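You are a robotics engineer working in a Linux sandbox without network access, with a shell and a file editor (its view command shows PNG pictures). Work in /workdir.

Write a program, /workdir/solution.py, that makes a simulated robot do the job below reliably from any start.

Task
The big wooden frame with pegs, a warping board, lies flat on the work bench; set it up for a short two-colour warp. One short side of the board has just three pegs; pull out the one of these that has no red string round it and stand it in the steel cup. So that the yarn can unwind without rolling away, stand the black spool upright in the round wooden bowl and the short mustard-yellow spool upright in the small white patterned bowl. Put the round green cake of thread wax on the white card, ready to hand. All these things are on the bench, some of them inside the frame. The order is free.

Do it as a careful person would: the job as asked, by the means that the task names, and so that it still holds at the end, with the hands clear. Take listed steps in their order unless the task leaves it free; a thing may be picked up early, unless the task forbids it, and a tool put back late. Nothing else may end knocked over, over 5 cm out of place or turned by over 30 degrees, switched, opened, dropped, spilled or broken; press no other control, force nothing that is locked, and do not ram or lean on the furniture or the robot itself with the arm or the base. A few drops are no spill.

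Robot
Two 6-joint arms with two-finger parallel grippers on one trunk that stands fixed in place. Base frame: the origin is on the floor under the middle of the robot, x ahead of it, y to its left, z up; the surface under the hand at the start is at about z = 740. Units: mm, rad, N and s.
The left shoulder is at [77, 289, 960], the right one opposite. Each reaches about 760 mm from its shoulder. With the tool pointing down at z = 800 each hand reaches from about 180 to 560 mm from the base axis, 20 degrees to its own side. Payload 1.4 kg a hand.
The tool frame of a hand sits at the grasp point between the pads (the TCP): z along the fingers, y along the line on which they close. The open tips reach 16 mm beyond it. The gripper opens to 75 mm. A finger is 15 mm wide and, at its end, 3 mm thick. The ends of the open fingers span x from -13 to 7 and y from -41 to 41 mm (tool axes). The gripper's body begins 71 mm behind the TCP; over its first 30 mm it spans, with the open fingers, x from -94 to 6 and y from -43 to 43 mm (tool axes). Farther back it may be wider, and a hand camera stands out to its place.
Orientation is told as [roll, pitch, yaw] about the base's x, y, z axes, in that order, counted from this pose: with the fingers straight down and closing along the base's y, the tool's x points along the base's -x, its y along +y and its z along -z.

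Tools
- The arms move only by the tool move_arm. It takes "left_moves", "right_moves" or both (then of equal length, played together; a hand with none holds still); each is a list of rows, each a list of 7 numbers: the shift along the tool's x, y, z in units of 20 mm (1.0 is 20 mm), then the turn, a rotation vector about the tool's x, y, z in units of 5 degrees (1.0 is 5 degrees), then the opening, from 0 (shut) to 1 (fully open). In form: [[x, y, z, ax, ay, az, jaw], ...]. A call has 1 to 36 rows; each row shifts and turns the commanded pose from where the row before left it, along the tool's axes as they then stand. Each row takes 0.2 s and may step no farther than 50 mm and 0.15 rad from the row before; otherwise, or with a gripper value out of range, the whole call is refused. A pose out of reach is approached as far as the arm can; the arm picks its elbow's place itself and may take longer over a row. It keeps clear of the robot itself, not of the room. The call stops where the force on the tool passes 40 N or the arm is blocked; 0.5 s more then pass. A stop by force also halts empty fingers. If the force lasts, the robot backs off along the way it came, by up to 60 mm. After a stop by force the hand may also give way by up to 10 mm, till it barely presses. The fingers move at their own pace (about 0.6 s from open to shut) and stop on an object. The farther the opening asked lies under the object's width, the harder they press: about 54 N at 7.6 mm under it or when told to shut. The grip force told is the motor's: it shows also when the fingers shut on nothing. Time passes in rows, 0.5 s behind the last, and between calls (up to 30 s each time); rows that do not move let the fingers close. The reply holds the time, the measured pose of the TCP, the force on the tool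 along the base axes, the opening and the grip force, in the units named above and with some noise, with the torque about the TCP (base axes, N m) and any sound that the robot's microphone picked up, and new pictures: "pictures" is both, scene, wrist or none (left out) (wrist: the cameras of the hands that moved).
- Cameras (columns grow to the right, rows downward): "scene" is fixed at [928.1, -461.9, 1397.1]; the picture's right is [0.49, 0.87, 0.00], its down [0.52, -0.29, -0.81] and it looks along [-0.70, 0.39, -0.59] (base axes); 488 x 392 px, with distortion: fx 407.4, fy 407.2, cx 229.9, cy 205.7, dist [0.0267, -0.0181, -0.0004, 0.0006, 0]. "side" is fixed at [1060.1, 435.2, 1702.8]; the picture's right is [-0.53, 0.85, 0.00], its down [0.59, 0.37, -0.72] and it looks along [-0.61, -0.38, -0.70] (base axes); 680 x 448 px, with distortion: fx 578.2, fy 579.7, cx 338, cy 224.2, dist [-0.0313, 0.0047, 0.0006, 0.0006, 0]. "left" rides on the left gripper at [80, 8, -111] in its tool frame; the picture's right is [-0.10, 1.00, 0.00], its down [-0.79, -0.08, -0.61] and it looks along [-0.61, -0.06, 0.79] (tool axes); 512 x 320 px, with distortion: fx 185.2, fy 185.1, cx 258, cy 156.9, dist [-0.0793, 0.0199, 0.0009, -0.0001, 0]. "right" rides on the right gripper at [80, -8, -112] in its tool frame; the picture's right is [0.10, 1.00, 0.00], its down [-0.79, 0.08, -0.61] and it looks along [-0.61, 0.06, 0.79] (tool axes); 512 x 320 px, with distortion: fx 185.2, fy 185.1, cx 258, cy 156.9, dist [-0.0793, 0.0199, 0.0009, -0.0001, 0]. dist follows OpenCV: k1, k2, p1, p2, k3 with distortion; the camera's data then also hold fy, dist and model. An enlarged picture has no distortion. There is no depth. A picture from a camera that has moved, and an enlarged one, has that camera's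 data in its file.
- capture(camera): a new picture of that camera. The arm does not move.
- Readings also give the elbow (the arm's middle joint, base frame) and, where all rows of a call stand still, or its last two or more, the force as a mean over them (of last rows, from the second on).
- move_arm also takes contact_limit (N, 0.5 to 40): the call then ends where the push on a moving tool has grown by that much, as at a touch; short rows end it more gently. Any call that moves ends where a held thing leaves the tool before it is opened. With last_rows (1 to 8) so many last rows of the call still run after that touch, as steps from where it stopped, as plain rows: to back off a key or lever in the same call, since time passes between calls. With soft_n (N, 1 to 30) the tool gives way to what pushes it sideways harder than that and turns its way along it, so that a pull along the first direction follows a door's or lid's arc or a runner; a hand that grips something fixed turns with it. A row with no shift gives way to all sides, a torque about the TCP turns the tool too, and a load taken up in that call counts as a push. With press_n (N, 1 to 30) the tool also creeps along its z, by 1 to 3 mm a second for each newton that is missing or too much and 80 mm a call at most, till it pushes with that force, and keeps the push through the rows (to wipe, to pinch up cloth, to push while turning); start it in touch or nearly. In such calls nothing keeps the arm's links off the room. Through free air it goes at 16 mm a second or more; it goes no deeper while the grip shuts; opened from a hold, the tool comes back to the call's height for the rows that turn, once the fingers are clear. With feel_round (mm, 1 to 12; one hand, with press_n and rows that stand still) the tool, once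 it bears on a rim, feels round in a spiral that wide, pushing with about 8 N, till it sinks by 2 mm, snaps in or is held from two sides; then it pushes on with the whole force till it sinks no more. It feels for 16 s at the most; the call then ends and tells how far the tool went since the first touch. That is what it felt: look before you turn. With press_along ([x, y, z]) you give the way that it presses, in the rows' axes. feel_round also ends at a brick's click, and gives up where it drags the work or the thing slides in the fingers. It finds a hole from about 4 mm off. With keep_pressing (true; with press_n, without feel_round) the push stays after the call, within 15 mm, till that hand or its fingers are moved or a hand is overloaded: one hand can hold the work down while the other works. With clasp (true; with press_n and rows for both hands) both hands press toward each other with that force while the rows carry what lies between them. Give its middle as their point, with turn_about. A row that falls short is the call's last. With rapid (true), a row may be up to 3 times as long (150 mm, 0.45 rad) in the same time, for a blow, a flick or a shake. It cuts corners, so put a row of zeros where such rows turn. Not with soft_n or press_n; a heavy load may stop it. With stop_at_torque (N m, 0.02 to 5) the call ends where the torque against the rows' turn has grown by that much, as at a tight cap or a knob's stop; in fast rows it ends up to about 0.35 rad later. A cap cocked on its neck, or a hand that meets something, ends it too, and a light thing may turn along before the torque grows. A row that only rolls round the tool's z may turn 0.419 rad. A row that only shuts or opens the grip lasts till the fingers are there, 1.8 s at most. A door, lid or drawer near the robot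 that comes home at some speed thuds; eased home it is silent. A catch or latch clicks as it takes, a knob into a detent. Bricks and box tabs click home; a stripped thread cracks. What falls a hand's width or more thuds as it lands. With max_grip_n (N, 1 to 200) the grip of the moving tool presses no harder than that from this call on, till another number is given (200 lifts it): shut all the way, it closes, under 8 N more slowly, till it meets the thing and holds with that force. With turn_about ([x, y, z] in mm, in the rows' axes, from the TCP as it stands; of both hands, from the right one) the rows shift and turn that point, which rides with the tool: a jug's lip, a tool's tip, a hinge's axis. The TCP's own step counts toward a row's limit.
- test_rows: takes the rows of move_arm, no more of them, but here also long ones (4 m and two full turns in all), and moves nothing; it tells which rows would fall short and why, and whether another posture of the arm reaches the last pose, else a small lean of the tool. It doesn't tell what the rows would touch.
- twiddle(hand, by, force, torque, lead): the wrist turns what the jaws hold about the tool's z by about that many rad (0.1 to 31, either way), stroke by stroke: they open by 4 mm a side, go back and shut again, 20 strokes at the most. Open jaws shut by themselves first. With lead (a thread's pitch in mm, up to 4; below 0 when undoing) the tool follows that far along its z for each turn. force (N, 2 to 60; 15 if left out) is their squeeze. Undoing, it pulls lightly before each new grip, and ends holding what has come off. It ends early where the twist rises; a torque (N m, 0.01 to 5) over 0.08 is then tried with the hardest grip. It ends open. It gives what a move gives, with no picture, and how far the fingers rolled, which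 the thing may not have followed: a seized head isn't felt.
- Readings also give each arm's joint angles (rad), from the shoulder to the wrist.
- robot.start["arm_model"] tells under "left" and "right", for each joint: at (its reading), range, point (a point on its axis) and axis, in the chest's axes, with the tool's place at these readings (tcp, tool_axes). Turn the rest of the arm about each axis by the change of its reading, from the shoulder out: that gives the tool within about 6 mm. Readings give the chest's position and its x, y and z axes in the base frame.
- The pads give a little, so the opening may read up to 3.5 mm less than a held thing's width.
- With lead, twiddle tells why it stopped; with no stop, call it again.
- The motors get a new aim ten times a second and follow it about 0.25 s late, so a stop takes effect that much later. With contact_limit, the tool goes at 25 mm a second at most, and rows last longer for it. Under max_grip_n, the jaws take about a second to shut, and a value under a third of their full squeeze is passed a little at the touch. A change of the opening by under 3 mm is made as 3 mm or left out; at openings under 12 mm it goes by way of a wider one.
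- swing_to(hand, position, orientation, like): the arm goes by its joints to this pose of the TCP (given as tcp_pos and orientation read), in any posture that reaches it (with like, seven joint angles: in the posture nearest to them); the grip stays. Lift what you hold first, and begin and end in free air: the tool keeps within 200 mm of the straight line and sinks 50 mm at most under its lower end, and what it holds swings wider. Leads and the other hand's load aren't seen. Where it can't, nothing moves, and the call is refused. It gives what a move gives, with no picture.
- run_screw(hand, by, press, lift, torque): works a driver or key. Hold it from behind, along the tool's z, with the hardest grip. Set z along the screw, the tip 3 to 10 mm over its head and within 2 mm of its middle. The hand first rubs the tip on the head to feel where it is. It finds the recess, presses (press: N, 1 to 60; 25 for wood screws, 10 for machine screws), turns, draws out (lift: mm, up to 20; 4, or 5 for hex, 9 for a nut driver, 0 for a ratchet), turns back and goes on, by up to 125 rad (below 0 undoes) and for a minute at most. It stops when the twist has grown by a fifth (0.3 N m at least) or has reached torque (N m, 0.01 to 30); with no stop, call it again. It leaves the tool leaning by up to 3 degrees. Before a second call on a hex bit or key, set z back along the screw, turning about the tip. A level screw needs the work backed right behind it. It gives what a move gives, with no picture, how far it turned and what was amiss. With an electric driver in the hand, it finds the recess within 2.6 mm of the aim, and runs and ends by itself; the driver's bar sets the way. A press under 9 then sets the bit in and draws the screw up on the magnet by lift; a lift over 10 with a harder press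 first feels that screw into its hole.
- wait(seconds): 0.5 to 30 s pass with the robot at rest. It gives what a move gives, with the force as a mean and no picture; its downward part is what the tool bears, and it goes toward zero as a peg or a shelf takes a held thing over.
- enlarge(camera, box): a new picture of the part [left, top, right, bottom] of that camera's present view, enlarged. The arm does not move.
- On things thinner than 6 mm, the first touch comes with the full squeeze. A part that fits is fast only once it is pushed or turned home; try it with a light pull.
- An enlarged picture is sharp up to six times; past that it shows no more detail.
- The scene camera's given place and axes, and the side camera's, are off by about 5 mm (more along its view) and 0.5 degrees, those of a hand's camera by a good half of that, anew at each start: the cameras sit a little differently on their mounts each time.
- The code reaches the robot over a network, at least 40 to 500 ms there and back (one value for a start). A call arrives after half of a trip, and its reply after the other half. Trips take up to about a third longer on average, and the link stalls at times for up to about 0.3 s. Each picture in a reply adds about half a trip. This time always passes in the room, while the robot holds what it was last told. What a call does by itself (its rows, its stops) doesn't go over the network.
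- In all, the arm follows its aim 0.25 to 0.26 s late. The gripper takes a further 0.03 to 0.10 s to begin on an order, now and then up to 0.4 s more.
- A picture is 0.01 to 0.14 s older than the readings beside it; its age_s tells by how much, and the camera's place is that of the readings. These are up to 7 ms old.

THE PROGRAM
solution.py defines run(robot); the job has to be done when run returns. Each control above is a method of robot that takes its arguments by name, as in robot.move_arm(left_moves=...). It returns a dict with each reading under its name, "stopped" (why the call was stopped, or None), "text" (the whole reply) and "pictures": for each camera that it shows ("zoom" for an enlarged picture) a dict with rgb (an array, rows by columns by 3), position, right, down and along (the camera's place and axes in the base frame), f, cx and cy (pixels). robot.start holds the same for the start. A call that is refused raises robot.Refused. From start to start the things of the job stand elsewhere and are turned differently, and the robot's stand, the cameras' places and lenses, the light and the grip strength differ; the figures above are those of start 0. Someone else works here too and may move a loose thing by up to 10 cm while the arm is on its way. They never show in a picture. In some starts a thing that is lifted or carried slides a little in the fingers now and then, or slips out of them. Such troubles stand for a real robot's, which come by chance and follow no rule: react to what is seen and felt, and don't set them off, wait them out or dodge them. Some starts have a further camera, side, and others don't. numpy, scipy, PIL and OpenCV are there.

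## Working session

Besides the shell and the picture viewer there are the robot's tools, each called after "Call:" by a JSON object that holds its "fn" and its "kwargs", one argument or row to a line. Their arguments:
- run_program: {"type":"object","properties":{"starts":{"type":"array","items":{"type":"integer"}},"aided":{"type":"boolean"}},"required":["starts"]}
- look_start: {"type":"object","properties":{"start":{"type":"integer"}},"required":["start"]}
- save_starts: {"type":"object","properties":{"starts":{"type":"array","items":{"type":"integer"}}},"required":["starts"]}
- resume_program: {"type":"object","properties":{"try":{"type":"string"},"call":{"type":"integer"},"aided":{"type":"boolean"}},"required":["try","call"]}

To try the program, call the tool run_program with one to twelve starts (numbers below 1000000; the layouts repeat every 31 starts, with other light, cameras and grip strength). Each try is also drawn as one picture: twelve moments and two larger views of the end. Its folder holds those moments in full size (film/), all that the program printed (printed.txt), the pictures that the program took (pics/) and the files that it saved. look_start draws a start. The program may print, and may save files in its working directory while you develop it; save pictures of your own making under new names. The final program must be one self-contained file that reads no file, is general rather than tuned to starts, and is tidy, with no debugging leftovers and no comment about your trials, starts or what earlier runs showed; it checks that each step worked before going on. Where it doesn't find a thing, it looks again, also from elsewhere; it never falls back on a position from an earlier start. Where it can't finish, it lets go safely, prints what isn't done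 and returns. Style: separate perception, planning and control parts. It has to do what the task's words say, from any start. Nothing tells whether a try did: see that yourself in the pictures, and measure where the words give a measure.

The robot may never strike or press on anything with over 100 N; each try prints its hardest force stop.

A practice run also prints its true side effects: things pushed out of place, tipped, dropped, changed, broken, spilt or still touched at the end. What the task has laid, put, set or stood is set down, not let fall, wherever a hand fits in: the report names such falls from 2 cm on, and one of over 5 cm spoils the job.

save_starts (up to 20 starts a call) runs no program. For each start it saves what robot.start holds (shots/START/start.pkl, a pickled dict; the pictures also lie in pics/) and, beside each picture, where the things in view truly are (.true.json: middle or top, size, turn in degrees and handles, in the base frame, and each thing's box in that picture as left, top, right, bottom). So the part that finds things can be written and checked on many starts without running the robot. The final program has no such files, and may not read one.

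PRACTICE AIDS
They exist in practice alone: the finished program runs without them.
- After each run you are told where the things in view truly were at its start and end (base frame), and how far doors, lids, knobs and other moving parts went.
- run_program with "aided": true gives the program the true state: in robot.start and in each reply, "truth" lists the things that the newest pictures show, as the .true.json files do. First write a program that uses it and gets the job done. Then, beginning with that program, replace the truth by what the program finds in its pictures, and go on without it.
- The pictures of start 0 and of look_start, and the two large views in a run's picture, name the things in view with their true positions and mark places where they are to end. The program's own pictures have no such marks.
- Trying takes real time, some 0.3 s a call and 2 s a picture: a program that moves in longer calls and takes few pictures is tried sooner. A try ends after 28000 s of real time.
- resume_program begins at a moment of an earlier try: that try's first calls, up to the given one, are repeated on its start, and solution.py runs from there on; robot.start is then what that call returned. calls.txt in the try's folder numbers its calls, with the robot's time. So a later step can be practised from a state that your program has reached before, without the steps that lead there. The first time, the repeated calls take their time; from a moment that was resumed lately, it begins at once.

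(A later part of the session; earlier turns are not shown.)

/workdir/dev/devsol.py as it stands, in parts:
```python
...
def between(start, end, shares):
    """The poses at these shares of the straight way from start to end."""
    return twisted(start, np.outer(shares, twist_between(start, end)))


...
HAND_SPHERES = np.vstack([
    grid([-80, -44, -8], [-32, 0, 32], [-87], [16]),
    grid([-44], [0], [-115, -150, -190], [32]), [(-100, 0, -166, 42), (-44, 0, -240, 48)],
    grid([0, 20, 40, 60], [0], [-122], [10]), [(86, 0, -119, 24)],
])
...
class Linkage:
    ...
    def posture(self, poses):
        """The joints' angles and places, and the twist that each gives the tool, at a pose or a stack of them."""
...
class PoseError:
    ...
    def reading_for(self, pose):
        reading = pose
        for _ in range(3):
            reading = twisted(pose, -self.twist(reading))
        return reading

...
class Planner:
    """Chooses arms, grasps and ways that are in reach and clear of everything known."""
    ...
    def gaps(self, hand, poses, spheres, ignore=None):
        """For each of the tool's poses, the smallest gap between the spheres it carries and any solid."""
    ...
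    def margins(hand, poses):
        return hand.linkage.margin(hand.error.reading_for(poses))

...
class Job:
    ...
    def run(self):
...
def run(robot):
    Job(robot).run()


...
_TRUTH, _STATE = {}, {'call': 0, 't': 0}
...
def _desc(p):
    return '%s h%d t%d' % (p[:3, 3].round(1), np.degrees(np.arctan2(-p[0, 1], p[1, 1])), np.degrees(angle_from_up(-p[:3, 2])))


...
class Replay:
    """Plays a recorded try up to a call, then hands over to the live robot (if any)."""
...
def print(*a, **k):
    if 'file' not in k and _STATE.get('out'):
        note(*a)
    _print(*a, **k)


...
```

Call:
{"fn": "run_program", "kwargs": {
  "starts": [24,27,30,25,20],
  "aided": true
}}

```text
start 24: the program ran to its end; ended at 511 s after 408 calls; force stops 0; side effects: yarn spool tipped; picture: runs/020_start24/film.png
truly, at the start (base frame, mm): idle peg middle [480.0, -144.0, 863.0], turned -90.0 degrees; steel cup top [460.0, 100.0, 744.0], turned -90.0 degrees; yarn spool middle [470.0, 260.0, 797.0], turned -90.0 degrees; wooden bowl top [600.0, 190.0, 747.0], turned -90.0 degrees; yarn spool middle [340.0, -341.0, 779.0], turned -101.0 degrees; patterned bowl top [500.0, -294.0, 744.0], turned 82.0 degrees; wax cake middle [520.0, 0.0, 748.0], turned -90.0 degrees; warp card middle [610.0, 70.0, 740.0], turned -86.0 degrees; steel cup middle [460.0, 100.0, 798.0], turned -90.0 degrees; wooden bowl middle [600.0, 190.0, 770.0], turned -90.0 degrees; patterned bowl middle [500.0, -294.0, 768.0], turned 82.0 degrees; warping board middle [615.0, 295.0, 776.0], turned -90.0 degrees
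truly, at the end (base frame, mm): idle peg middle [449.0, 87.0, 831.0], turned -75.0 degrees; steel cup top [460.0, 100.0, 744.0], turned -90.0 degrees; yarn spool middle [516.0, 349.0, 763.0], turned 12.0 degrees; wooden bowl top [600.0, 190.0, 747.0], turned -90.0 degrees; yarn spool middle [505.0, -293.0, 782.0], turned -12.0 degrees; patterned bowl top [502.0, -294.0, 744.0], turned 83.0 degrees; wax cake middle [612.0, 67.0, 749.0], turned -113.0 degrees; warp card middle [611.0, 69.0, 740.0], turned -86.0 degrees; patterned bowl middle [502.0, -294.0, 768.0], turned 83.0 degrees; start ring middle [578.0, 437.0, 743.0], turned -90.0 degrees; idle peg middle [412.0, 743.0, 840.0], turned -90.0 degrees; steel cup middle [460.0, 100.0, 798.0], turned -90.0 degrees; warping board middle [613.0, 294.0, 776.0], turned -90.0 degrees; shuttle drawer middle [487.0, 457.0, 626.0], slid to 0.0 (shut 0.0, open 300.0); idle peg middle [481.0, 742.0, 841.0], turned -90.0 degrees; wooden bowl middle [600.0, 190.0, 770.0], turned -90.0 degrees
truly, parts that move: shuttle drawer slides from 0 (shut) to 300 (open) mm: 0 at the start, 0 to 0 on the way, 0 at the end; tool drawer slides from 0 (shut) to 300 (open) mm: 0 at the start, 0 to 0 on the way, 0 at the end; zero key slides from 0 (shut) to 4 (open) mm: -0 at the start, -0 to -0 on the way, -0 at the end; count key slides from 0 (shut) to 4 (open) mm: -0 at the start, -0 to -0 on the way, -0 at the end
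Setback: the black spool is not where it was.
Setback: there is no clear way.
Setback: there is no clear way.
Setback: there is no clear way.
Setback: there is no clear way.
Setback: there is no clear way.
Setback: there is no clear way.
Setback: there is no clear way.
Setback: there is no clear way.
Setback: there is no clear way.
Setback: there is no clear way.
Setback: there is no clear way.
Setback: there is no clear way.
Setback: there is no clear way.
Setback: there is no clear way.
Not done: the black spool is not at the wooden bowl.
undone ['black spool'] cpu 113 calls 408 wax [ 1. -2.] t0 bla [-84. 159.] t89 mus [3. 1.] t0 peg [-11. -13.] t15

start 27: the program ran to its end; ended at 395 s after 247 calls; force stops 0; side effects: none; picture: runs/020_start27/film.png
truly, at the start (base frame, mm): idle peg middle [430.0, -144.0, 863.0], turned -90.0 degrees; steel cup top [410.0, 100.0, 744.0], turned -90.0 degrees; yarn spool middle [420.0, 260.0, 797.0], turned -90.0 degrees; wooden bowl top [550.0, 190.0, 747.0], turned -90.0 degrees; yarn spool middle [334.0, -346.0, 779.0], turned 85.0 degrees; patterned bowl top [438.0, -285.0, 744.0], turned 176.0 degrees; wax cake middle [470.0, 0.0, 748.0], turned -90.0 degrees; warp card middle [560.0, 70.0, 740.0], turned -86.0 degrees; steel cup middle [410.0, 100.0, 798.0], turned -90.0 degrees; patterned bowl middle [438.0, -285.0, 768.0], turned 176.0 degrees; wooden bowl middle [550.0, 190.0, 770.0], turned -90.0 degrees; zero key middle [612.0, -501.0, 775.0], slid to -0.0 (shut 0.0, open 4.0); old warp slip middle [565.0, -75.0, 740.0], its own corners [[533.0, -9.0, 740.0], [522.0, -135.0, 740.0], [597.0, -142.0, 740.0], [608.0, -15.0, 740.0]], 100% lying open; end counter middle [600.0, -520.0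, 757.0], turned -90.0 degrees; count key middle [612.0, -535.0, 775.0], slid to -0.0 (shut 0.0, open 4.0); warping board middle [565.0, 295.0, 776.0], turned -90.0 degrees
truly, at the end (base frame, mm): idle peg middle [415.0, 98.0, 832.0], turned -66.0 degrees; steel cup top [410.0, 100.0, 744.0], turned -90.0 degrees; yarn spool middle [552.0, 189.0, 803.0], turned 2.0 degrees; wooden bowl top [550.0, 190.0, 747.0], turned -90.0 degrees; yarn spool middle [437.0, -284.0, 782.0], turned 92.0 degrees; patterned bowl top [438.0, -285.0, 744.0], turned 176.0 degrees; wax cake middle [558.0, 67.0, 749.0], turned -40.0 degrees; warp card middle [560.0, 70.0, 740.0], turned -86.0 degrees; patterned bowl middle [438.0, -285.0, 768.0], turned 176.0 degrees; start ring middle [528.0, 437.0, 743.0], turned -90.0 degrees; idle peg middle [362.0, 743.0, 840.0], turned -90.0 degrees; steel cup middle [410.0, 100.0, 798.0], turned -90.0 degrees; warping board middle [564.0, 295.0, 776.0], turned -90.0 degrees; idle peg middle [431.0, 743.0, 841.0], turned -90.0 degrees; zero key middle [612.0, -501.0, 775.0], slid to -0.0 (shut 0.0, open 4.0); end counter middle [600.0, -520.0, 757.0], turned -90.0 degrees
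truly, parts that move: zero key slides from 0 (shut) to 4 (open) mm: -0 at the start, -0 to -0 on the way, -0 at the end; count key slides from 0 (shut) to 4 (open) mm: -0 at the start, -0 to -0 on the way, -0 at the end; shuttle drawer slides from 0 (shut) to 300 (open) mm: 0 at the start, 0 to 0 on the way, 0 at the end; tool drawer slides from 0 (shut) to 300 (open) mm: 0 at the start, 0 to 0 on the way, 0 at the end
Setback: it slipped out of the fingers.
undone [] cpu 59 calls 247 wax [-2. -3.] t0 bla [ 2. -1.] t0 mus [-1.  1.] t0 peg [ 5. -2.] t0

start 30: the program ran to its end; ended at 438 s after 331 calls; force stops 0; side effects: none; picture: runs/020_start30/film.png
truly, at the start (base frame, mm): idle peg middle [430.0, -94.0, 863.0], turned -90.0 degrees; steel cup top [410.0, 150.0, 744.0], turned -90.0 degrees; yarn spool middle [420.0, 310.0, 797.0], turned -90.0 degrees; wooden bowl top [550.0, 240.0, 747.0], turned -90.0 degrees; yarn spool middle [332.0, -251.0, 779.0], turned -117.0 degrees; patterned bowl top [445.0, -202.0, 744.0], turned -91.0 degrees; wax cake middle [470.0, 50.0, 748.0], turned -90.0 degrees; warp card middle [560.0, 120.0, 740.0], turned -86.0 degrees; steel cup middle [410.0, 150.0, 798.0], turned -90.0 degrees; wooden bowl middle [550.0, 240.0, 770.0], turned -90.0 degrees; patterned bowl middle [445.0, -202.0, 768.0], turned -91.0 degrees; warping board middle [565.0, 345.0, 776.0], turned -90.0 degrees; zero key middle [612.0, -451.0, 775.0], slid to -0.0 (shut 0.0, open 4.0); end counter middle [600.0, -470.0, 757.0], turned -90.0 degrees; count key middle [612.0, -485.0, 775.0], slid to -0.0 (shut 0.0, open 4.0); old warp slip middle [565.0, -25.0, 740.0], its own corners [[533.0, 41.0, 740.0], [522.0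, -85.0, 740.0], [597.0, -92.0, 740.0], [608.0, 35.0, 740.0]], 100% lying open
truly, at the end (base frame, mm): idle peg middle [412.0, 149.0, 832.0], turned -67.0 degrees; steel cup top [410.0, 150.0, 744.0], turned -90.0 degrees; yarn spool middle [550.0, 239.0, 803.0], turned -44.0 degrees; wooden bowl top [550.0, 240.0, 747.0], turned -90.0 degrees; yarn spool middle [444.0, -204.0, 782.0], turned -120.0 degrees; patterned bowl top [445.0, -202.0, 744.0], turned -90.0 degrees; wax cake middle [562.0, 120.0, 749.0], turned -124.0 degrees; warp card middle [563.0, 123.0, 740.0], turned -86.0 degrees; steel cup middle [410.0, 150.0, 798.0], turned -90.0 degrees; patterned bowl middle [445.0, -202.0, 768.0], turned -90.0 degrees; start ring middle [528.0, 487.0, 743.0], turned -90.0 degrees; warping board middle [564.0, 345.0, 776.0], turned -90.0 degrees; wooden bowl middle [550.0, 240.0, 770.0], turned -90.0 degrees; zero key middle [612.0, -451.0, 775.0], slid to -0.0 (shut 0.0, open 4.0); end counter middle [600.0, -470.0, 757.0], turned -90.0 degrees; count key middle [612.0, -485.0, 775.0], slid to -0.0 (shut 0.0, open 4.0)
truly, parts that move: zero key slides from 0 (shut) to 4 (open) mm: -0 at the start, -0 to -0 on the way, -0 at the end; count key slides from 0 (shut) to 4 (open) mm: -0 at the start, -0 to -0 on the way, -0 at the end; tool drawer slides from 0 (shut) to 300 (open) mm: 0 at the start, 0 to 0 on the way, 0 at the end; shuttle drawer slides from 0 (shut) to 300 (open) mm: 0 at the start, 0 to 0 on the way, 0 at the end
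Setback: the wax is not where it was.
undone [] cpu 78 calls 331 wax [-1. -3.] t0 bla [ 0. -1.] t0 mus [-1. -2.] t0 peg [ 2. -1.] t0

start 25: the program ran to its end; ended at 464 s after 418 calls; force stops 0; side effects: yarn spool tipped; picture: runs/020_start25/film.png
truly, at the start (base frame, mm): idle peg middle [480.0, -94.0, 863.0], turned -90.0 degrees; steel cup top [460.0, 150.0, 744.0], turned -90.0 degrees; yarn spool middle [470.0, 310.0, 797.0], turned -90.0 degrees; wooden bowl top [600.0, 240.0, 747.0], turned -90.0 degrees; yarn spool middle [354.0, -230.0, 779.0], turned 68.0 degrees; patterned bowl top [495.0, -287.0, 744.0], turned -40.0 degrees; wax cake middle [520.0, 50.0, 748.0], turned -90.0 degrees; warp card middle [610.0, 120.0, 740.0], turned -86.0 degrees; steel cup middle [460.0, 150.0, 798.0], turned -90.0 degrees; patterned bowl middle [495.0, -287.0, 768.0], turned -40.0 degrees; wooden bowl middle [600.0, 240.0, 770.0], turned -90.0 degrees; end peg middle [687.0, -95.0, 866.0], turned -90.0 degrees; warping board middle [615.0, 345.0, 776.0], turned -90.0 degrees; old warp slip middle [615.0, -25.0, 740.0], its own corners [[583.0, 41.0, 740.0], [572.0, -85.0, 740.0], [647.0, -92.0, 740.0], [658.0, 35.0, 740.0]], 100% lying open; tool drawer middle [486.0, -168.0, 626.0], slid to 0.0 (shut 0.0, open 300.0); pencil middle [650.0, -115.0, 744.0], turned -2.0 degrees
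truly, at the end (base frame, mm): idle peg middle [465.0, 146.0, 832.0], turned -67.0 degrees; steel cup top [460.0, 150.0, 744.0], turned -90.0 degrees; yarn spool middle [520.0, 354.0, 764.0], turned 12.0 degrees; wooden bowl top [600.0, 240.0, 747.0], turned -90.0 degrees; yarn spool middle [498.0, -282.0, 782.0], turned 39.0 degrees; patterned bowl top [497.0, -284.0, 744.0], turned -36.0 degrees; wax cake middle [612.0, 121.0, 749.0], turned -44.0 degrees; warp card middle [609.0, 120.0, 740.0], turned -86.0 degrees; patterned bowl middle [497.0, -284.0, 768.0], turned -36.0 degrees; steel cup middle [460.0, 150.0, 798.0], turned -90.0 degrees; start ring middle [578.0, 487.0, 743.0], turned -90.0 degrees; warping board middle [614.0, 345.0, 776.0], turned -90.0 degrees; wooden bowl middle [600.0, 240.0, 770.0], turned -90.0 degrees; shuttle drawer middle [487.0, 507.0, 626.0], slid to 0.0 (shut 0.0, open 300.0); idle peg middle [412.0, 793.0, 840.0], turned -90.0 degrees
truly, parts that move: tool drawer slides from 0 (shut) to 300 (open) mm: 0 at the start, 0 to 0 on the way, 0 at the end; zero key slides from 0 (shut) to 4 (open) mm: -0 at the start, -0 to -0 on the way, -0 at the end; count key slides from 0 (shut) to 4 (open) mm: -0 at the start, -0 to -0 on the way, -0 at the end; shuttle drawer slides from 0 (shut) to 300 (open) mm: 0 at the start, 0 to 0 on the way, 0 at the end
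Setback: there is no clear way back.
Setback: there is no clear way.
Setback: there is no clear way.
Setback: there is no clear way.
Setback: there is no clear way.
Setback: there is no clear way.
Setback: there is no clear way.
Setback: there is no clear way.
Setback: there is no clear way.
Setback: there is no clear way.
Setback: there is no clear way.
Setback: there is no clear way.
Setback: there is no clear way.
Setback: there is no clear way.
Setback: there is no clear way.
Setback: there is no clear way.
Not done: the black spool is not at the wooden bowl.
undone ['black spool'] cpu 100 calls 418 wax [3. 1.] t0 bla [-80. 114.] t90 mus [1. 2.] t0 peg [ 5. -4.] t0

start 20: the program ran to its end; ended at 453 s after 325 calls; force stops 0; side effects: none; picture: runs/020_start20/film.png
truly, at the start (base frame, mm): idle peg middle [430.0, -194.0, 863.0], turned -90.0 degrees; steel cup top [410.0, 50.0, 744.0], turned -90.0 degrees; yarn spool middle [420.0, 210.0, 797.0], turned -90.0 degrees; wooden bowl top [550.0, 140.0, 747.0], turned -90.0 degrees; yarn spool middle [279.0, -317.0, 779.0], turned 161.0 degrees; patterned bowl top [403.0, -410.0, 744.0], turned -107.0 degrees; wax cake middle [470.0, -50.0, 748.0], turned -90.0 degrees; warp card middle [560.0, 20.0, 740.0], turned -86.0 degrees; steel cup middle [410.0, 50.0, 798.0], turned -90.0 degrees; wooden bowl middle [550.0, 140.0, 770.0], turned -90.0 degrees; patterned bowl middle [403.0, -410.0, 768.0], turned -107.0 degrees; warping board middle [565.0, 245.0, 776.0], turned -90.0 degrees; spare peg middle [615.0, 243.0, 753.0], turned -90.0 degrees; spare peg middle [615.0, 273.0, 753.0], turned -90.0 degrees; peg tray middle [615.0, 275.0, 754.0], turned -90.0 degrees; old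 warp slip middle [565.0, -125.0, 740.0], its own corners [[533.0, -59.0, 740.0], [522.0, -185.0, 740.0], [597.0, -192.0, 740.0], [608.0, -65.0, 740.0]], 100% lying open
truly, at the end (base frame, mm): idle peg middle [411.0, 54.0, 832.0], turned -59.0 degrees; steel cup top [410.0, 50.0, 744.0], turned -90.0 degrees; yarn spool middle [551.0, 140.0, 803.0], turned 0.0 degrees; wooden bowl top [549.0, 141.0, 747.0], turned -91.0 degrees; yarn spool middle [399.0, -402.0, 782.0], turned 88.0 degrees; patterned bowl top [397.0, -404.0, 744.0], turned -99.0 degrees; wax cake middle [562.0, 20.0, 749.0], turned -113.0 degrees; warp card middle [561.0, 22.0, 740.0], turned -86.0 degrees; patterned bowl middle [397.0, -404.0, 768.0], turned -99.0 degrees; idle peg middle [362.0, 693.0, 840.0], turned -90.0 degrees; start ring middle [528.0, 387.0, 743.0], turned -90.0 degrees; idle peg middle [431.0, 693.0, 841.0], turned -90.0 degrees; warping board middle [564.0, 245.0, 776.0], turned -90.0 degrees; tool drawer middle [436.0, -268.0, 626.0], slid to 0.0 (shut 0.0, open 300.0); end counter middle [600.0, -570.0, 757.0], turned -90.0 degrees; woven sample middle [627.0, -352.0, 741.0], its own corners [[521.0, -244.0, 742.0], [526.0, -461.0, 741.0], [726.0, -457.0, 741.0], [721.0, -240.0, 741.0]], 100% lying open
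truly, parts that move: shuttle drawer slides from 0 (shut) to 300 (open) mm: 0 at the start, 0 to 0 on the way, 0 at the end; tool drawer slides from 0 (shut) to 300 (open) mm: 0 at the start, 0 to 0 on the way, 0 at the end; zero key slides from 0 (shut) to 4 (open) mm: -0 at the start, -0 to -0 on the way, -0 at the end; count key slides from 0 (shut) to 4 (open) mm: -0 at the start, -0 to -0 on the way, -0 at the end
Setback: the black spool is not where it was.
undone [] cpu 78 calls 325 wax [ 1. -2.] t0 bla [ 2. -1.] t0 mus [2. 2.] t0 peg [1. 4.] t0
```

```bash
cd /workdir; for s in 24 27 30 25 20; do echo "== $s"; grep -E "LA|tube|LOST|STOP|Setback|==== |lowered|closed" runs/020_start$s/trace.txt | cut -c1-130 | awk '!/no clear way\.|transfer \(.black/ || n++<4'| head -48; done
```

```text
== 24
[23 41s] lowered   off [ 0.9 -0.6  0.5] [-0.1 -0.3 -0.1] lag [2.4 1.3 1. ]
[25 44s] closed 48.0
[38 64s] lowered touch [ 350.6 -250.3  762.2] off [ 2.5 -0.3 27.5] [ 0.3 -0.2 -0.2] lag [ 6.5 -2.1  7.2]
[48 77s] LAID mustard spool axis [ 1.6 -9.9  0. ] at [ 347.9 -250.   764.4] {'name': 'yarn spool', 'centre': [364.0, -290.0, 764.0
[60 97s] lowered   off [-0.4 -0.2 -0.2] [ 0.1  0.  -0.1] lag [ 2.3 -1.   6.7]
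[62 100s] closed 46.2
[75 124s] lowered touch [527.  296.9 770.1] off [ 1.1  0.1 38. ] [ 0.1 -0.   0.2] lag [ 2.2  0.5 11.5]
[85 138s] LAID black spool axis [-2.1  9.8  0. ] at [525.6 296.7 762.2] {'name': 'yarn spool', 'centre': [516.0, 349.0, 763.0], 's
[85 138s] ==== transfer ('wax',)
[95 156s] lowered   off [0.3 0.8 0.6] [ 0.1 -0.1 -0.1] lag [-0.7 -2.2  4.7]
[97 161s] closed 36.5
[113 179s] lowered touch [606.1  71.  744.6] off [ 1.1  0.3 30.5] [-0.1 -0.4 -0. ] lag [ 2.8  0.3 10.3]
[116 183s] ==== transfer ('black spool',)
[121 190s] Setback: the black spool is not where it was.
[127 195s] ==== transfer ('black spool',)
[132 202s] tube 0.12 [ 1.9 -9.8  0. ]
[132 202s] tube 0.69 [-1.9  9.8  0. ]
[133 207s] Setback: there is no clear way.
[139 209s] ==== transfer ('black spool',)
[144 212s] tube 0.12 [ 1.9 -9.8 -0. ]
[144 212s] tube 0.70 [-1.9  9.8 -0. ]
[156 221s] tube 0.15 [ 1.9 -9.8  0. ]
[156 221s] tube 0.69 [-1.9  9.8  0. ]
[168 230s] tube 0.16 [ 1.9 -9.8 -0. ]
[168 230s] tube 0.67 [-1.9  9.8 -0. ]
[175 235s] ==== transfer ('mustard spool',)
[181 247s] tube 0.53 [ 1.5 -9.9  0.1]
[181 247s] tube 0.04 [-1.5  9.9  0.1]
[191 262s] lowered   off [-1.6  1.5  0.6] [0.2 0.4 0. ] lag [-1.7 -1.1  3.6]
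[193 265s] closed 48.2
[214 292s] lowered touch [ 496.1 -291.1  744.3] off [ 3.2 -0.  30.2] [ 0.2 -1.   0.1] lag [6.5 0.6 6.9]
[219 296s] ==== transfer ('peg',)
[233 316s] lowered   off [-0.7  0.8 -1.1] [-0.   0.2  0.2] lag [1.6 1.5 6.1]
[235 318s] closed 14.1
[274 378s] lowered touch [457.6 106.3 753.9] off [ 2.3  1.7 38.9] [ 0.6 -0.7 -0.1] lag [ 2.6  3.  11.9]
[282 390s] ==== transfer ('wax',)
[287 397s] tube 0.11 [ 1.8 -9.8  0. ]
[287 397s] tube 0.70 [-1.8  9.8  0. ]
[299 407s] tube 0.15 [ 1.9 -9.8 -0. ]
[299 407s] tube 0.68 [-1.9  9.8 -0. ]
[311 416s] tube 0.11 [ 1.9 -9.8 -0. ]
[311 416s] tube 0.61 [-1.9  9.8 -0. ]
[323 426s] tube 0.11 [ 1.9 -9.8  0. ]
[323 426s] tube 0.63 [-1.9  9.8  0. ]
[335 436s] tube 0.11 [ 1.9 -9.8  0. ]
[335 436s] tube 0.64 [-1.9  9.8  0. ]
[342 442s] ==== transfer ('mustard spool',)
[342 442s] ==== transfer ('peg',)
== 27
[23 43s] lowered   off [-1.   0.4  1. ] [-0.3  0.3 -0. ] lag [0.7 0.3 1.2]
[27 49s] closed 47.9
[28 53s] STOPPED stopped in row 9 (right hand): the held thing left the tool; the commanded pose is now the measured one
[28 53s] LOST mustard spool [ 329.5 -351.4  838.2] h50 t41
[28 53s] Setback: it slipped out of the fingers.
[47 86s] lowered   off [ 0.1 -0.9  0.3] [-0.2  0.1  0. ] lag [-4.2 -1.5  3.6]
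[49 89s] closed 47.2
[62 114s] lowered touch [430.5 266.9 765.3] off [ 1.2 -0.5 32.8] [-0.4 -0.3  0.4] lag [-0.5  1.5  7.1]
[72 126s] LAID black spool axis [3.7 9.3 0. ] at [428.9 267.6 762.2] {'name': 'yarn spool', 'centre': [450.0, 321.0, 764.0], 'size
[72 126s] ==== transfer ('wax',)
[85 150s] lowered   off [-1.3  1.2 -0.4] [0.4 0.3 0.1] lag [-4.7 -0.1  2.6]
[87 154s] closed 34.8
[107 179s] lowered touch [566.   66.5 742.8] off [-1.1 -0.4 32.5] [-0.1  0.2  0.2] lag [-6.2 -0.9 11.1]
[110 184s] ==== transfer ('black spool',)
[115 188s] tube 0.24 [-3.5 -9.3 -0. ]
[115 188s] tube 0.78 [ 3.5  9.3 -0. ]
[126 210s] lowered   off [1.2 0.2 0. ] [-0.1  0.2 -0. ] lag [-5.1 -0.9  4.6]
[128 212s] closed 46.5
[148 239s] lowered touch [559.7 188.2 747.2] off [ 2.9  0.3 30.1] [ 0.1 -0.8  0.2] lag [-2.4 -0.1  7.2]
[151 243s] ==== transfer ('mustard spool',)
[162 261s] lowered   off [ 2.2 -0.3  1.5] [-0.2 -0.4  0.1] lag [ 1.6 -0.1  1.7]
[164 264s] closed 47.6
[182 286s] lowered touch [ 444.5 -286.2  744.2] off [ 0.5  0.  30.2] [-0.   0.1  0. ] lag [1.5 1.7 8.3]
[185 290s] ==== transfer ('peg',)
[198 312s] lowered   off [-0.6  0.6 -1.5] [ 0.2 -0.1  0. ] lag [-3.8 -0.9  6.6]
[200 315s] closed 14.1
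[239 383s] lowered touch [421.7  94.2 744.3] off [ 2.2 -1.3 30.2] [-0.5 -0.8 -0.1] lag [-1.6 -3.6  9.9]
== 30
[59 67s] lowered   off [-1.  -0.7 -0.3] [-0.3  0.  -0.3] lag [ 0.7 -0.   1.5]
[61 69s] closed 46.7
[76 94s] lowered touch [ 365.1 -281.4  763.7] off [ 0.4  1.6 28.3] [ 1.2 -0.1 -0.2] lag [-0.4  4.   6.1]
[86 108s] LAID mustard spool axis [-2.7 -9.6  0. ] at [ 364.5 -283.   764.4] {'name': 'yarn spool', 'centre': [344.0, -307.0, 764.
[97 125s] lowered   off [-1.  -0.2  0.1] [-0.   0.2  0. ] lag [0.7 1.7 3.5]
[99 127s] closed 46.7
[111 148s] lowered touch [444.6 264.5 766.9] off [ 1.5  0.6 35. ] [ 0.2 -0.1  0.2] lag [2.4 2.6 8.8]
[121 161s] LAID black spool axis [1.3 9.9 0. ] at [442.8 264.  762.2] {'name': 'yarn spool', 'centre': [443.0, 323.0, 763.0], 'siz
[121 161s] ==== transfer ('wax',)
[128 173s] Setback: the wax is not where it was.
[134 180s] ==== transfer ('wax',)
[148 198s] lowered   off [-2.3  1.3 -0.4] [0.1 0.2 0.1] lag [-0.1 -1.   4.4]
[152 203s] closed 37.3
[173 224s] lowered touch [563.  119.6 741.3] off [ 0.4 -0.  31. ] [-0.1 -0.   0. ] lag [ 2.4 -1.4 14.1]
[176 228s] ==== transfer ('black spool',)
[181 231s] tube 0.14 [-1.3 -9.9  0. ]
[181 231s] tube 0.68 [1.3 9.9 0. ]
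[193 252s] lowered   off [ 0.5 -1.1  1.1] [-0.  -0.3 -0. ] lag [1.4 1.1 5.4]
[195 254s] closed 45.4
[218 280s] lowered touch [555.7 240.5 747.6] off [ 2.6 -0.3 30.6] [-0.  -1.2 -0.2] lag [ 3.7 -0.2  6.6]
[221 284s] ==== transfer ('mustard spool',)
[227 290s] tube 0.64 [-3.5 -9.4  0.1]
[227 290s] tube 0.08 [3.5 9.4 0.1]
[239 310s] lowered   off [0.3 0.4 1.4] [ 0.  -0.3  0.1] lag [-0.1  1.7  3.9]
[241 312s] closed 48.3
[265 342s] lowered touch [ 444.4 -200.3  742.1] off [ 2.6  2.  28. ] [ 1.  -1.   0.3] lag [5.1 3.9 7.6]
[270 346s] ==== transfer ('peg',)
[282 369s] lowered   off [ 0.2 -1.1 -0.1] [-0.   0.1 -0.1] lag [-0.7 -0.   6.2]
[284 371s] closed 14.0
[323 429s] lowered touch [415.4 148.7 744.1] off [ 1.1 -0.8 30.1] [-0.1 -0.3  0. ] lag [ 1.  -1.   8.5]
== 25
[23 38s] lowered   off [-0.9  0.1 -0.5] [-0.3  0.4  0.3] lag [ 0.1 -0.4  1.7]
[25 41s] closed 47.8
[36 58s] lowered touch [ 369.4 -324.4  763.7] off [ 0.8 -0.7 28.6] [-1.   0.1  0.2] lag [-0.4 -1.8  6.4]
[46 71s] LAID mustard spool axis [-3.8  9.3  0. ] at [ 368.5 -323.7  764.4] {'name': 'yarn spool', 'centre': [365.0, -289.0, 765.0
[59 88s] lowered   off [ 0.1 -0.5 -0.7] [ 0. -0. -0.] lag [2.8 0.  3.7]
[61 91s] closed 46.6
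[72 110s] lowered touch [521.8 295.8 772.2] off [ 0.6 -0.2 39.2] [-0.6 -0.1  0.3] lag [2.1 0.9 6.4]
[77 117s] Setback: there is no clear way back.
[83 119s] ==== transfer ('wax',)
[94 140s] lowered   off [-1.6  1.4 -1.7] [0.2 0.3 0.1] lag [ 1.8 -2.3  7.1]
[96 144s] closed 37.4
[115 164s] lowered touch [609.7 120.1 743.6] off [ 3.  -0.2 29.5] [-0.2 -0.5  0. ] lag [ 5.  -0.9 11.1]
[118 168s] ==== transfer ('black spool',)
[123 175s] tube 0.24 [ 2.  -9.8  0. ]
[123 175s] tube 0.88 [-2.   9.8  0. ]
[124 178s] Setback: there is no clear way.
[130 180s] ==== transfer ('black spool',)
[135 182s] tube 0.14 [ 2.1 -9.8  0. ]
[135 182s] tube 0.85 [-2.1  9.8  0. ]
[136 185s] Setback: there is no clear way.
[147 190s] tube 0.19 [ 2.  -9.8  0. ]
[147 190s] tube 0.85 [-2.   9.8  0. ]
[159 197s] tube 0.20 [ 2.1 -9.8  0. ]
[159 197s] tube 0.83 [-2.1  9.8  0. ]
[171 204s] tube 0.14 [ 2.1 -9.8  0. ]
[171 204s] tube 0.84 [-2.1  9.8  0. ]
[178 209s] ==== transfer ('mustard spool',)
[184 218s] tube 0.07 [ 4.8 -8.7 -0. ]
[184 218s] tube 0.33 [-4.8  8.7 -0. ]
[196 238s] lowered   off [-1.1  0.3 -0.2] [-0.   0.1 -0.1] lag [-1.8 -0.5  3.4]
[198 240s] closed 47.4
[221 266s] lowered touch [ 495.8 -285.2  739.2] off [ 3.4  0.8 25.1] [ 0.2 -0.9  0. ] lag [3.5 0.3 8.7]
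[226 270s] ==== transfer ('peg',)
[238 292s] lowered   off [-0.  -0.4  0.7] [0.1 0.3 0. ] lag [ 1.2 -0.2  3.2]
[240 294s] closed 14.1
[284 362s] lowered touch [461.9 148.2 744.1] off [ 3.6 -1.3 30. ] [-0.4 -0.8 -0. ] lag [ 5.1 -1.   9.7]
[292 371s] ==== transfer ('wax',)
[297 377s] tube 0.14 [ 2.1 -9.8 -0. ]
[297 377s] tube 0.80 [-2.1  9.8 -0. ]
[309 384s] tube 0.27 [ 2.1 -9.8 -0. ]
[309 384s] tube 0.74 [-2.1  9.8 -0. ]
[321 392s] tube 0.24 [ 2.1 -9.8 -0. ]
[321 392s] tube 0.77 [-2.1  9.8 -0. ]
[333 399s] tube 0.18 [ 2.1 -9.8  0. ]
[333 399s] tube 0.81 [-2.1  9.8  0. ]
[345 406s] tube 0.21 [ 2.  -9.8  0. ]
[345 406s] tube 0.84 [-2.   9.8  0. ]
[352 411s] ==== transfer ('mustard spool',)
== 20
[25 42s] lowered   off [ 0.3  0.4 -0.7] [ 0.2  0.2 -0.3] lag [ 2.9 -0.6  1.8]
[29 47s] closed 47.2
[43 72s] lowered touch [ 297.9 -280.6  767.4] off [ 0.6  1.6 32.3] [ 0.9 -0.  -0.3] lag [1.5 2.9 6.6]
[53 85s] LAID mustard spool axis [-1.8 -9.8  0. ] at [ 297.1 -282.2  764.4] {'name': 'yarn spool', 'centre': [303.0, -321.0, 765.0
[63 104s] lowered   off [-3.4 -0.5  0.4] [-0.   0.4 -0.3] lag [-0.1 -0.6  3.3]
[65 106s] closed 47.9
[77 128s] lowered touch [387.8 208.1 767.9] off [-1.   0.5 34.8] [-0.4  0.7  0.1] lag [-1.5  0.1  8.1]
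[87 140s] LAID black spool axis [5.2 8.6 0. ] at [388.7 207.7 762.2] {'name': 'yarn spool', 'centre': [428.0, 254.0, 764.0], 'size
[87 140s] ==== transfer ('wax',)
[99 160s] lowered   off [-0.9 -0.6 -0.6] [-0.1  0.1 -0.1] lag [ 1.4 -2.5  5.8]
[101 164s] closed 37.3
[122 187s] lowered touch [552.9  17.4 742.5] off [ 1.4 -0.6 30.2] [-0.2 -0.5 -0.2] lag [ 6.3 -1.6 14.2]
[125 191s] ==== transfer ('black spool',)
[130 198s] Setback: the black spool is not where it was.
[136 202s] ==== transfer ('black spool',)
[141 208s] tube 0.16 [-5.3 -8.5 -0. ]
[141 208s] tube 0.89 [ 5.3  8.5 -0. ]
[153 225s] lowered   off [-1.2 -0.6 -0.8] [-0.2  0.3 -0. ] lag [ 1.3 -1.3  3. ]
[155 227s] closed 46.4
[178 254s] lowered touch [543.4 139.7 746. ] off [ 3.  -0.9 28.8] [-0.5 -1.1  0.2] lag [ 3.1 -1.4  7.1]
[181 258s] ==== transfer ('mustard spool',)
[187 264s] tube 0.52 [-1.1 -9.9  0.1]
[187 264s] tube 0.07 [1.1 9.9 0.1]
[198 284s] lowered   off [ 1.5 -0.4  1.3] [-0.1 -0.4 -0.1] lag [ 1.1 -0.3  1.2]
[200 286s] closed 47.7
[222 316s] lowered touch [ 390.9 -409.6  750.6] off [ 2.4 -1.3 36.5] [-0.3 -0.9 -0.2] lag [ 8.  -2.9  6.9]
[227 319s] ==== transfer ('peg',)
[241 340s] lowered   off [-1.5 -0.2 -2.2] [0.  0.4 0.1] lag [1.6 1.2 3.4]
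[243 342s] closed 14.0
[276 393s] lowered touch [404.3  53.8 744.4] off [ 1.7  2.1 30.3] [ 0.4 -0.4  0.1] lag [ 0.1  3.4 11.6]
[284 404s] ==== transfer ('wax',)
[284 404s] ==== transfer ('black spool',)
[284 404s] ==== transfer ('mustard spool',)
[298 422s] lowered touch  off [ 2.5 -0.7  4.3] [-0.  -0.5  0. ] lag [ 6.7 -1.3  8.9]
[300 424s] closed 48.1
[319 445s] lowered touch [ 385.3 -403.1  744.2] off [ 1.  -0.2 30.1] [-0.2 -0.4 -0. ] lag [2.4 0.1 7.2]
[322 449s] ==== transfer ('peg',)
```

```bash
cd /workdir/dev; export OMP_NUM_THREADS=1; sed -n '/^\[200 /,/^\[230 /p;/^\[284 /,/^\[300 /p' ../runs/020_start20/trace.txt | cut -c1-190; cat > t_r.py <<'P'
import sys; sys.path.insert(0,'/workdir/dev')
import devsol as D; from devsol import *
D.LAY=('mustard spool','black spool'); D._STATE['quiet']=True
old=Planner.route
def route(P,hand,goal):
    r=old(P,hand,goal)
    if r is None:
        print('from',D._desc(hand.pose),'to',D._desc(goal)); np.set_printoptions(precision=2)
        print(hand.linkage.limits.T)
        w=between(hand.pose,goal,np.linspace(0,1,7)); print(hand.linkage.posture(hand.error.reading_for(w)).angles, P.margins(hand,w), P.gaps(hand,w,HAND_SPHERES))
        raise SystemExit
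    return r
Planner.route=route
D.run(D.Replay(sys.argv[1]))
P
cd /tmp; python /workdir/dev/t_r.py 020_start24; python /workdir/dev/t_r.py 020_start25
```

```text
[200 286s] closed 47.7
[202 296s] travel right [ 341.4 -435.9  870. ] h30 t50 off [1.4 0.4 0.3]
[203 296s] look right  cpu 0.6  sight peg | white [-3.9  2.2  0.5] tilt 0/0
[205 296s] look right,scene,side  cpu 0.9  sight bla,car,cup,peg,wax,whi,woo | white [-4.2  2.4  0.5] tilt 0/0
[207 296s] load support 0.81 hold [34.3  0.6 35. ] tilt 2.3 open 47.7 musta [-3.4  2.2  0.6] tilt 2/3
[210 303s] settle [ 383.8 -412.3  868.6] h30 t51 off [ 1.4 -0.1 -0. ] [-0.1 -0.2 -0.2] lag [-1.2  2.1 -3.1]
[211 303s] look right  cpu 0.7  sight peg | white [-4.9  2.   0.5] tilt 0/0
[213 303s] look right,scene,side  cpu 1.0  sight bla,car,cup,peg,wax,whi,woo | white [-4.7  2.6  0.5] tilt 0/0
[215 303s] load support 0.84 hold [35.   0.2 35.4] tilt 0.1 open 47.7 musta [-3.2  2.1 -0.2] tilt 0/2
[217 309s] look right  cpu 0.6  sight  | white [-4.7  2.6  0.5] tilt 0/0 musta [10.1 -0.9 -4.9] tilt 1/1
[219 309s] look right,scene,side  cpu 1.1  sight bla,car,cup,peg,wax,woo | white [-5.3  2.9  0.5] tilt 0/0 musta [12.3 -3.8 -5.2] tilt 2/1
[222 316s] lowered touch [ 390.9 -409.6  750.6] off [ 2.4 -1.3 36.5] [-0.3 -0.9 -0.2] lag [ 8.  -2.9  6.9]
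[225 319s] look right  cpu 0.7  sight  | musta [ 4.  -2.7 -1.9] tilt 0/14
[227 319s] look right,scene,side  cpu 1.1  sight bla,car,cup,mus,peg,wax,whi,woo | musta [ 2.7 -1.5 -0.3] tilt 1/14
[227 319s] ==== transfer ('peg',)
[229 328s] travel right [ 366.6 -205.4  987.6] h14 t35 off [ 0.  -0.9 -0.2]
[230 328s] look right  cpu 0.3  sight car,cup,peg,wax | musta [ 2.7 -1.5 -0.3] tilt 1/14
[284 404s] look scene,side  cpu 0.8  sight bla,car,mus,peg,wax,woo | white [-4.4  2.4  0.5] tilt 0/0 musta [-5.   4.2  0.9] tilt 17/14 peg [ 2.3 -4.4 -0.9] tilt 2/0
[284 404s] ==== transfer ('wax',)
[284 404s] ==== transfer ('black spool',)
[284 404s] ==== transfer ('mustard spool',)
[286 409s] travel right [ 368.4 -411.6  885. ] h7 t9 off [-4.2  0.5  1.3]
[287 409s] look right  cpu 0.3  sight car,mus,wax,whi | white [-4.3  2.6  0.5] tilt 0/0 musta [-4.1  2.4  0.7] tilt 15/14 peg [ 2.3 -4.4 -0.9] tilt 2/0
[289 413s] settle [ 373.2 -404.3  839.8] h7 t9 off [ 2.1 -0.7 -1.2] [ 0.1 -0.1  0.3] lag [ 4.2 -1.1  1.1]
[290 413s] look right  cpu 0.2  sight mus,wax,whi | white [-3.9  2.5  0.5] tilt 0/0 peg [ 2.3 -4.4 -0.9] tilt 2/0
[292 415s] look right  cpu 0.2  sight mus,wax | peg [ 2.3 -4.4 -0.9] tilt 2/0
[298 422s] lowered touch  off [ 2.5 -0.7  4.3] [-0.  -0.5  0. ] lag [ 6.7 -1.3  8.9]
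[299 422s] look right  cpu 0.2  sight mus,wax | black [ 2.8 -2.6  2.5] tilt 0/0 peg [ 2.3 -4.4 -0.9] tilt 2/0
[300 424s] closed 48.1
[6 0s] redness [[0.04, 0.12], [0.04, 1.27], [1.24, 1.24]]
[12 24s] travel left [250. 400. 985.] h0 t0 off [-0.9 -2.2 -0.1]
[13 29s] travel right [ 303.2 -268.9  885. ] h-67 t54 off [-1.8 -1.1 -1.7]
[14 29s] look right  cpu 0.5  sight mus,whi | 
[16 33s] settle [ 317.1 -303.2  813.1] h-67 t55 off [-1.6 -1.8 -1.7] [-0.4  0.5  0.2] lag [ 1.9  0.2 -0.7]
[17 33s] look right  cpu 0.4  sight mus | 
[19 36s] look right  cpu 0.4  sight mus | 
[23 41s] lowered   off [ 0.9 -0.6  0.5] [-0.1 -0.3 -0.1] lag [2.4 1.3 1. ]
[24 41s] look right  cpu 0.4  sight mus | 
[25 44s] closed 48.0
[27 51s] travel right [ 346.9 -248.3  870. ] h-79 t34 off [-1.6 -0.5 -1.3]
[28 51s] look right  cpu 0.2  sight  | 
[29 55s] settle [ 355.6 -297.6  808. ] h-79 t34 off [0.6 0.9 0.1] [0.3 0.3 0.3] lag [-1.   0.4 -1.2]
[30 55s] look right  cpu 0.2  sight whi | 
[38 64s] lowered touch [ 350.6 -250.3  762.2] off [ 2.5 -0.3 27.5] [ 0.3 -0.2 -0.2] lag [ 6.5 -2.1  7.2]
[42 71s] look right  cpu 0.2  sight mus,whi | 
[44 77s] travel right [ 250. -410.  985.] h0 t0 off [ 1.6  0.5 -0.8]
[46 77s] look scene,side  cpu 0.4  sight bla,car,cup,mus,peg,wax,whi,woo | 
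[48 77s] LAID mustard spool axis [ 1.6 -9.9  0. ] at [ 347.9 -250.   764.4] {'name': 'yarn spool', 'centre': [364.0, -290.0, 764.0], 'size': [48.0, 48.0, 77.0], 'yaw': -171.0, 'tilt': 89, 'foot_top_z': [730.0, 798.0], 'call': 48}
[50 86s] travel left [445.3 331.6 885. ] h-75 t50 off [-1.6  0.8  1.8]
[51 86s] look left  cpu 0.2  sight bla,woo | musta [-25.1 -49.5  15. ] tilt 0/89
[53 90s] settle [452.5 299.1 842.3] h-75 t50 off [ 0.8 -0.8 -0.8] [-0.2  0.  -0.1] lag [2.  1.6 3.9]
[54 90s] look left  cpu 0.2  sight bla,woo | musta [-25.1 -49.5  15. ] tilt 0/89
[56 92s] look left  cpu 0.2  sight bla,woo | musta [-25.1 -49.5  15. ] tilt 0/89
[60 97s] lowered   off [-0.4 -0.2 -0.2] [ 0.1  0.  -0.1] lag [ 2.3 -1.   6.7]
[61 97s] look left  cpu 0.2  sight bla,woo | musta [-25.1 -49.5  15. ] tilt 0/89
[62 100s] closed 46.2
[65 112s] travel left [519.8 321.1 870. ] h101 t40 off [-1.  -1.8 -0.4]
[66 112s] look left  cpu 0.2  sight woo | musta [-25.1 -49.5  15. ] tilt 0/89
[68 117s] settle [509.7 370.  800.9] h101 t40 off [ 0.9  1.2 -1.7] [ 0.3  0.1 -0.1] lag [ 0.3 -0.5  1.6]
[69 117s] look left  cpu 0.1  sight  | musta [-25.1 -49.5  15. ] tilt 0/89
[75 124s] lowered touch [527.  296.9 770.1] off [ 1.1  0.1 38. ] [ 0.1 -0.   0.2] lag [ 2.2  0.5 11.5]
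[79 131s] look left  cpu 0.2  sight bla,woo | musta [-25.1 -49.5  15. ] tilt 0/89
[81 138s] travel left [250. 400. 985.] h0 t0 off [ 1.   1.6 -1.1]
[83 138s] look scene,side  cpu 1.0  sight bla,car,cup,mus,peg,wax,whi,woo | musta [-0.6  5.4  0.9] tilt 89/89
[85 138s] LAID black spool axis [-2.1  9.8  0. ] at [525.6 296.7 762.2] {'name': 'yarn spool', 'centre': [516.0, 349.0, 763.0], 'size': [44.0, 44.0, 113.0], 'yaw': 12.0, 'tilt': 89, 'foot_top_z': [731.0, 795.0], 'call': 85}
[85 138s] ==== transfer ('wax',)
[87 147s] travel left [482.7  15.2 885. ] h-22 t19 off [-1.5  1.9  4.8]
[88 147s] look left  cpu 0.2  sight car,cup,peg,wax,whi,woo | black [-45.5 -86.7  34. ] tilt 0/89 musta [-0.3  5.5  0.9] tilt 89/89
[89 151s] settle [497.4   8.5 800.6] h-22 t20 off [ 0.  -3.   2.5] [-0.3 -0.2  0.1] lag [-1.5 -1.1  7.3]
[90 151s] look left  cpu 0.2  sight wax | black [-45.5 -86.7  34. ] tilt 0/89 musta [-0.3  5.5  0.9] tilt 89/89
[92 153s] look left  cpu 0.2  sight wax | black [-45.5 -86.7  34. ] tilt 0/89 musta [-0.3  5.5  0.9] tilt 89/89
[95 156s] lowered   off [0.3 0.8 0.6] [ 0.1 -0.1 -0.1] lag [-0.7 -2.2  4.7]
[96 156s] look left  cpu 0.2  sight wax | black [-45.5 -86.7  34. ] tilt 0/89 musta [-0.3  5.5  0.9] tilt 89/89
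[97 161s] closed 36.5
[99 166s] travel left [564.3 111.5 870. ] h-45 t31 off [-1.6 -1.1 -9.6]
[100 166s] look left  cpu 0.2  sight car,cup,peg,woo | black [-45.5 -86.7  34. ] tilt 0/89 musta [-0.6  5.3  0.9] tilt 89/89
[102 166s] load support 0.92 hold [ 5.8 -1.6 19.3] tilt 8.8 open 36.5 wax [0.8 0.8 0.8] tilt 8/10
[104 171s] settle [601.8  75.9 798.3] h-45 t32 off [-0.3 -0.6  1. ] [-0.5 -0.2 -0.1] lag [-0.1  1.1  6.1]
[105 171s] look left  cpu 0.2  sight car,peg | black [-45.5 -86.7  34. ] tilt 0/89 musta [-0.6  5.3  0.9] tilt 89/89
[107 171s] load support 0.96 hold [ 5.9 -1.3 19.1] tilt 11.9 open 36.5 wax [0.6 0.3 2. ] tilt 11/13
[109 174s] look left  cpu 0.2  sight car | black [-45.5 -86.7  34. ] tilt 0/89 musta [-0.6  5.3  0.9] tilt 89/89
[113 179s] lowered touch [606.1  71.  744.6] off [ 1.1  0.3 30.5] [-0.1 -0.4 -0. ] lag [ 2.8  0.3 10.3]
[116 183s] look left  cpu 0.2  sight car,peg,wax | black [-45.5 -86.7  34. ] tilt 0/89 musta [-0.6  5.3  0.9] tilt 89/89
[116 183s] ==== transfer ('black spool',)
[118 190s] travel left [416.6 269.7 892. ] h-7 t30 off [ 0.3 -2.8 -1.6]
[119 190s] look left  cpu 0.3  sight cup,wax,woo | black [-45.5 -86.7  34. ] tilt 0/89 musta [-0.6  5.3  0.9] tilt 89/89
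[121 190s] look left,scene,side  cpu 1.3  sight bla,car,cup,mus,peg,wax,whi,woo | musta [-0.4  5.1  0.9] tilt 89/89
Setback: the black spool is not where it was.
[127 195s] look left,right,scene,side  cpu 0.8  sight bla,car,cup,mus,peg,wax,whi,woo | musta [-0.4  5.3  0.9] tilt 89/89
[127 195s] ==== transfer ('black spool',)
[128 202s] travel left [501.2 324.1 906.8] h-94 t9 off [-1.1 -1.   3.4]
[131 202s] look left,scene,side  cpu 0.6  sight bla,car,cup,mus,peg,wax,whi,woo | musta [-0.4  5.   0.9] tilt 89/89
[132 202s] tube 0.12 [ 1.9 -9.8  0. ]
[132 202s] tube 0.69 [-1.9  9.8  0. ]
from [501.6 321.9 911.8] h-93 t10 to [488.1 411.4 885. ] h100 t30
[[-3.02 -1.54  0.31 -1.3  -1.54 -2.06]
 [ 2.58  2.06  2.48  1.78  1.54  2.06]]
[[-0.14  0.75  0.9   1.52  0.19  1.53]
 [-0.1   0.49  1.36  1.15  0.2   2.06]
 [ 0.02  0.32  1.67  0.85  0.09  2.64]
 [ 0.19  0.28  1.79  0.7  -0.11 -3.02]
 [ 0.36  0.38  1.7   0.76 -0.34 -2.39]
 [ 0.47  0.58  1.41  1.02 -0.48 -1.76]
 [ 0.5   0.86  0.96  1.4  -0.51 -1.17]] [ 0.26  0.   -0.58 -0.96 -0.33  0.3   0.37] [141.46 141.18 144.41 132.67 124.05 114.7  114.24]

None
[6 0s] redness [[0.04, 0.03], [1.21, 1.17], [1.21, 0.03]]
[12 22s] travel left [250. 400. 985.] h0 t0 off [-2.4  0.3 -0.7]
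[13 27s] travel right [ 331.9 -295.7  885. ] h74 t50 off [-1.1  0.3  0. ]
[14 27s] look right  cpu 0.2  sight mus,whi | 
[16 31s] settle [ 340.2 -263.7  816.3] h75 t50 off [-2.1  0.8 -1.6] [ 0.   0.5 -0.2] lag [0.3 0.7 1.3]
[17 31s] look right  cpu 0.6  sight mus,whi | white [-5.8  1.1  0.5] tilt 0/0
[19 33s] look right  cpu 0.6  sight mus,whi | white [-7.2 -0.5  0.5] tilt 0/0
[23 38s] lowered   off [-0.9  0.1 -0.5] [-0.3  0.4  0.3] lag [ 0.1 -0.4  1.7]
[24 38s] look right  cpu 0.6  sight mus,whi | white [-5.8  1.   0.5] tilt 0/0
[25 41s] closed 47.8
[27 48s] travel right [ 368.9 -325.   870. ] h112 t42 off [ 0.3  1.6 -0.7]
[28 48s] look right  cpu 0.1  sight whi | musta [-3.3  3.6 -0.7] tilt 88/88
[29 51s] settle [ 349.7 -278.8  802.9] h112 t42 off [-1.  -1.  -0.4] [-0.5  0.3  0. ] lag [-0.5  0.6 -1.2]
[30 51s] look right  cpu 0.2  sight whi | musta [-2.5  3.7 -1. ] tilt 90/90
[36 58s] lowered touch [ 369.4 -324.4  763.7] off [ 0.8 -0.7 28.6] [-1.   0.1  0.2] lag [-0.4 -1.8  6.4]
[40 64s] look right  cpu 0.2  sight mus,whi | 
[42 71s] travel right [ 250. -410.  985.] h0 t0 off [-2.3  0.1 -2.1]
[44 71s] look scene,side  cpu 0.4  sight bla,car,cup,mus,peg,wax,whi,woo | 
[46 71s] LAID mustard spool axis [-3.8  9.3  0. ] at [ 368.5 -323.7  764.4] {'name': 'yarn spool', 'centre': [365.0, -289.0, 765.0], 'size': [48.0, 48.0, 77.0], 'yaw': -17.0, 'tilt': 92, 'foot_top_z': [739.0, 790.0], 'call': 46}
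[48 78s] travel left [400.2 338.6 885. ] h-22 t49 off [-0.8  1.   3.1]
[49 78s] look left  cpu 0.2  sight bla,car,cup,peg | musta [-11.1  60.2  14. ] tilt 0/92
[51 81s] settle [434.  324.6 842.3] h-22 t50 off [-0.  -0.5 -3.2] [0.1 0.4 0. ] lag [-3.4 -0.4 -4.7]
[52 81s] look left  cpu 0.2  sight bla,car,peg | musta [-11.1  60.2  14. ] tilt 0/92 card [ 5.5 -4.2  0.6] tilt 0/0
[54 83s] look left  cpu 0.2  sight bla,car,peg | musta [-11.1  60.2  14. ] tilt 0/92 card [ 6.  -5.2  0.6] tilt 0/0
[59 88s] lowered   off [ 0.1 -0.5 -0.7] [ 0. -0. -0.] lag [2.8 0.  3.7]
[60 88s] look left  cpu 0.3  sight bla,car,peg | musta [-11.1  60.2  14. ] tilt 0/92 card [ 6.2 -5.9  0.6] tilt 0/0
[61 91s] closed 46.6
[63 100s] travel left [517.5 320.1 870. ] h96 t40 off [-0.7 -0.  -0.2]
[64 100s] look left  cpu 0.2  sight woo | black [ 2.4 -2.3  8.3] tilt 88/89 musta [-11.1  60.2  14. ] tilt 0/92 card [ 3.6 -6.1  0.6] tilt 0/0
[65 104s] settle [511.5 369.7 799.7] h96 t40 off [0.2 1.  1.1] [-0.2  0.4  0.3] lag [-0.5  1.1  0.9]
[66 104s] look left  cpu 0.2  sight woo | black [ 1.4 -0.9  7.7] tilt 90/90 musta [-11.1  60.2  14. ] tilt 0/92 card [ 3.6 -6.1  0.6] tilt 0/0
[72 110s] lowered touch [521.8 295.8 772.2] off [ 0.6 -0.2 39.2] [-0.6 -0.1  0.3] lag [2.1 0.9 6.4]
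[76 117s] look left  cpu 0.2  sight bla,woo | musta [-11.1  60.2  14. ] tilt 0/92 card [ 2.5 -6.2  0.6] tilt 0/0
from [500.8 400.2 909.6] h96 t41 to [250. 400. 985.] h0 t0
[[-3.02 -1.54  0.31 -1.3  -1.54 -2.06]
 [ 2.58  2.06  2.48  1.78  1.54  2.06]]
[[ 0.52  1.    0.68  1.69 -0.67 -1.  ]
 [ 0.51  0.91  0.73  1.77 -0.54 -0.71]
 [ 0.5   0.78  0.87  1.78 -0.41 -0.45]
 [ 0.48  0.6   1.05  1.74 -0.29 -0.22]
 [ 0.45  0.4   1.25  1.67 -0.17 -0.  ]
 [ 0.42  0.18  1.45  1.61 -0.07  0.22]
 [ 0.39 -0.07  1.64  1.57  0.02  0.45]] [ 0.08  0.   -0.    0.04  0.1   0.16  0.21] [123.79 141.3  163.15 187.51 182.23 152.3  136.16]

None
```

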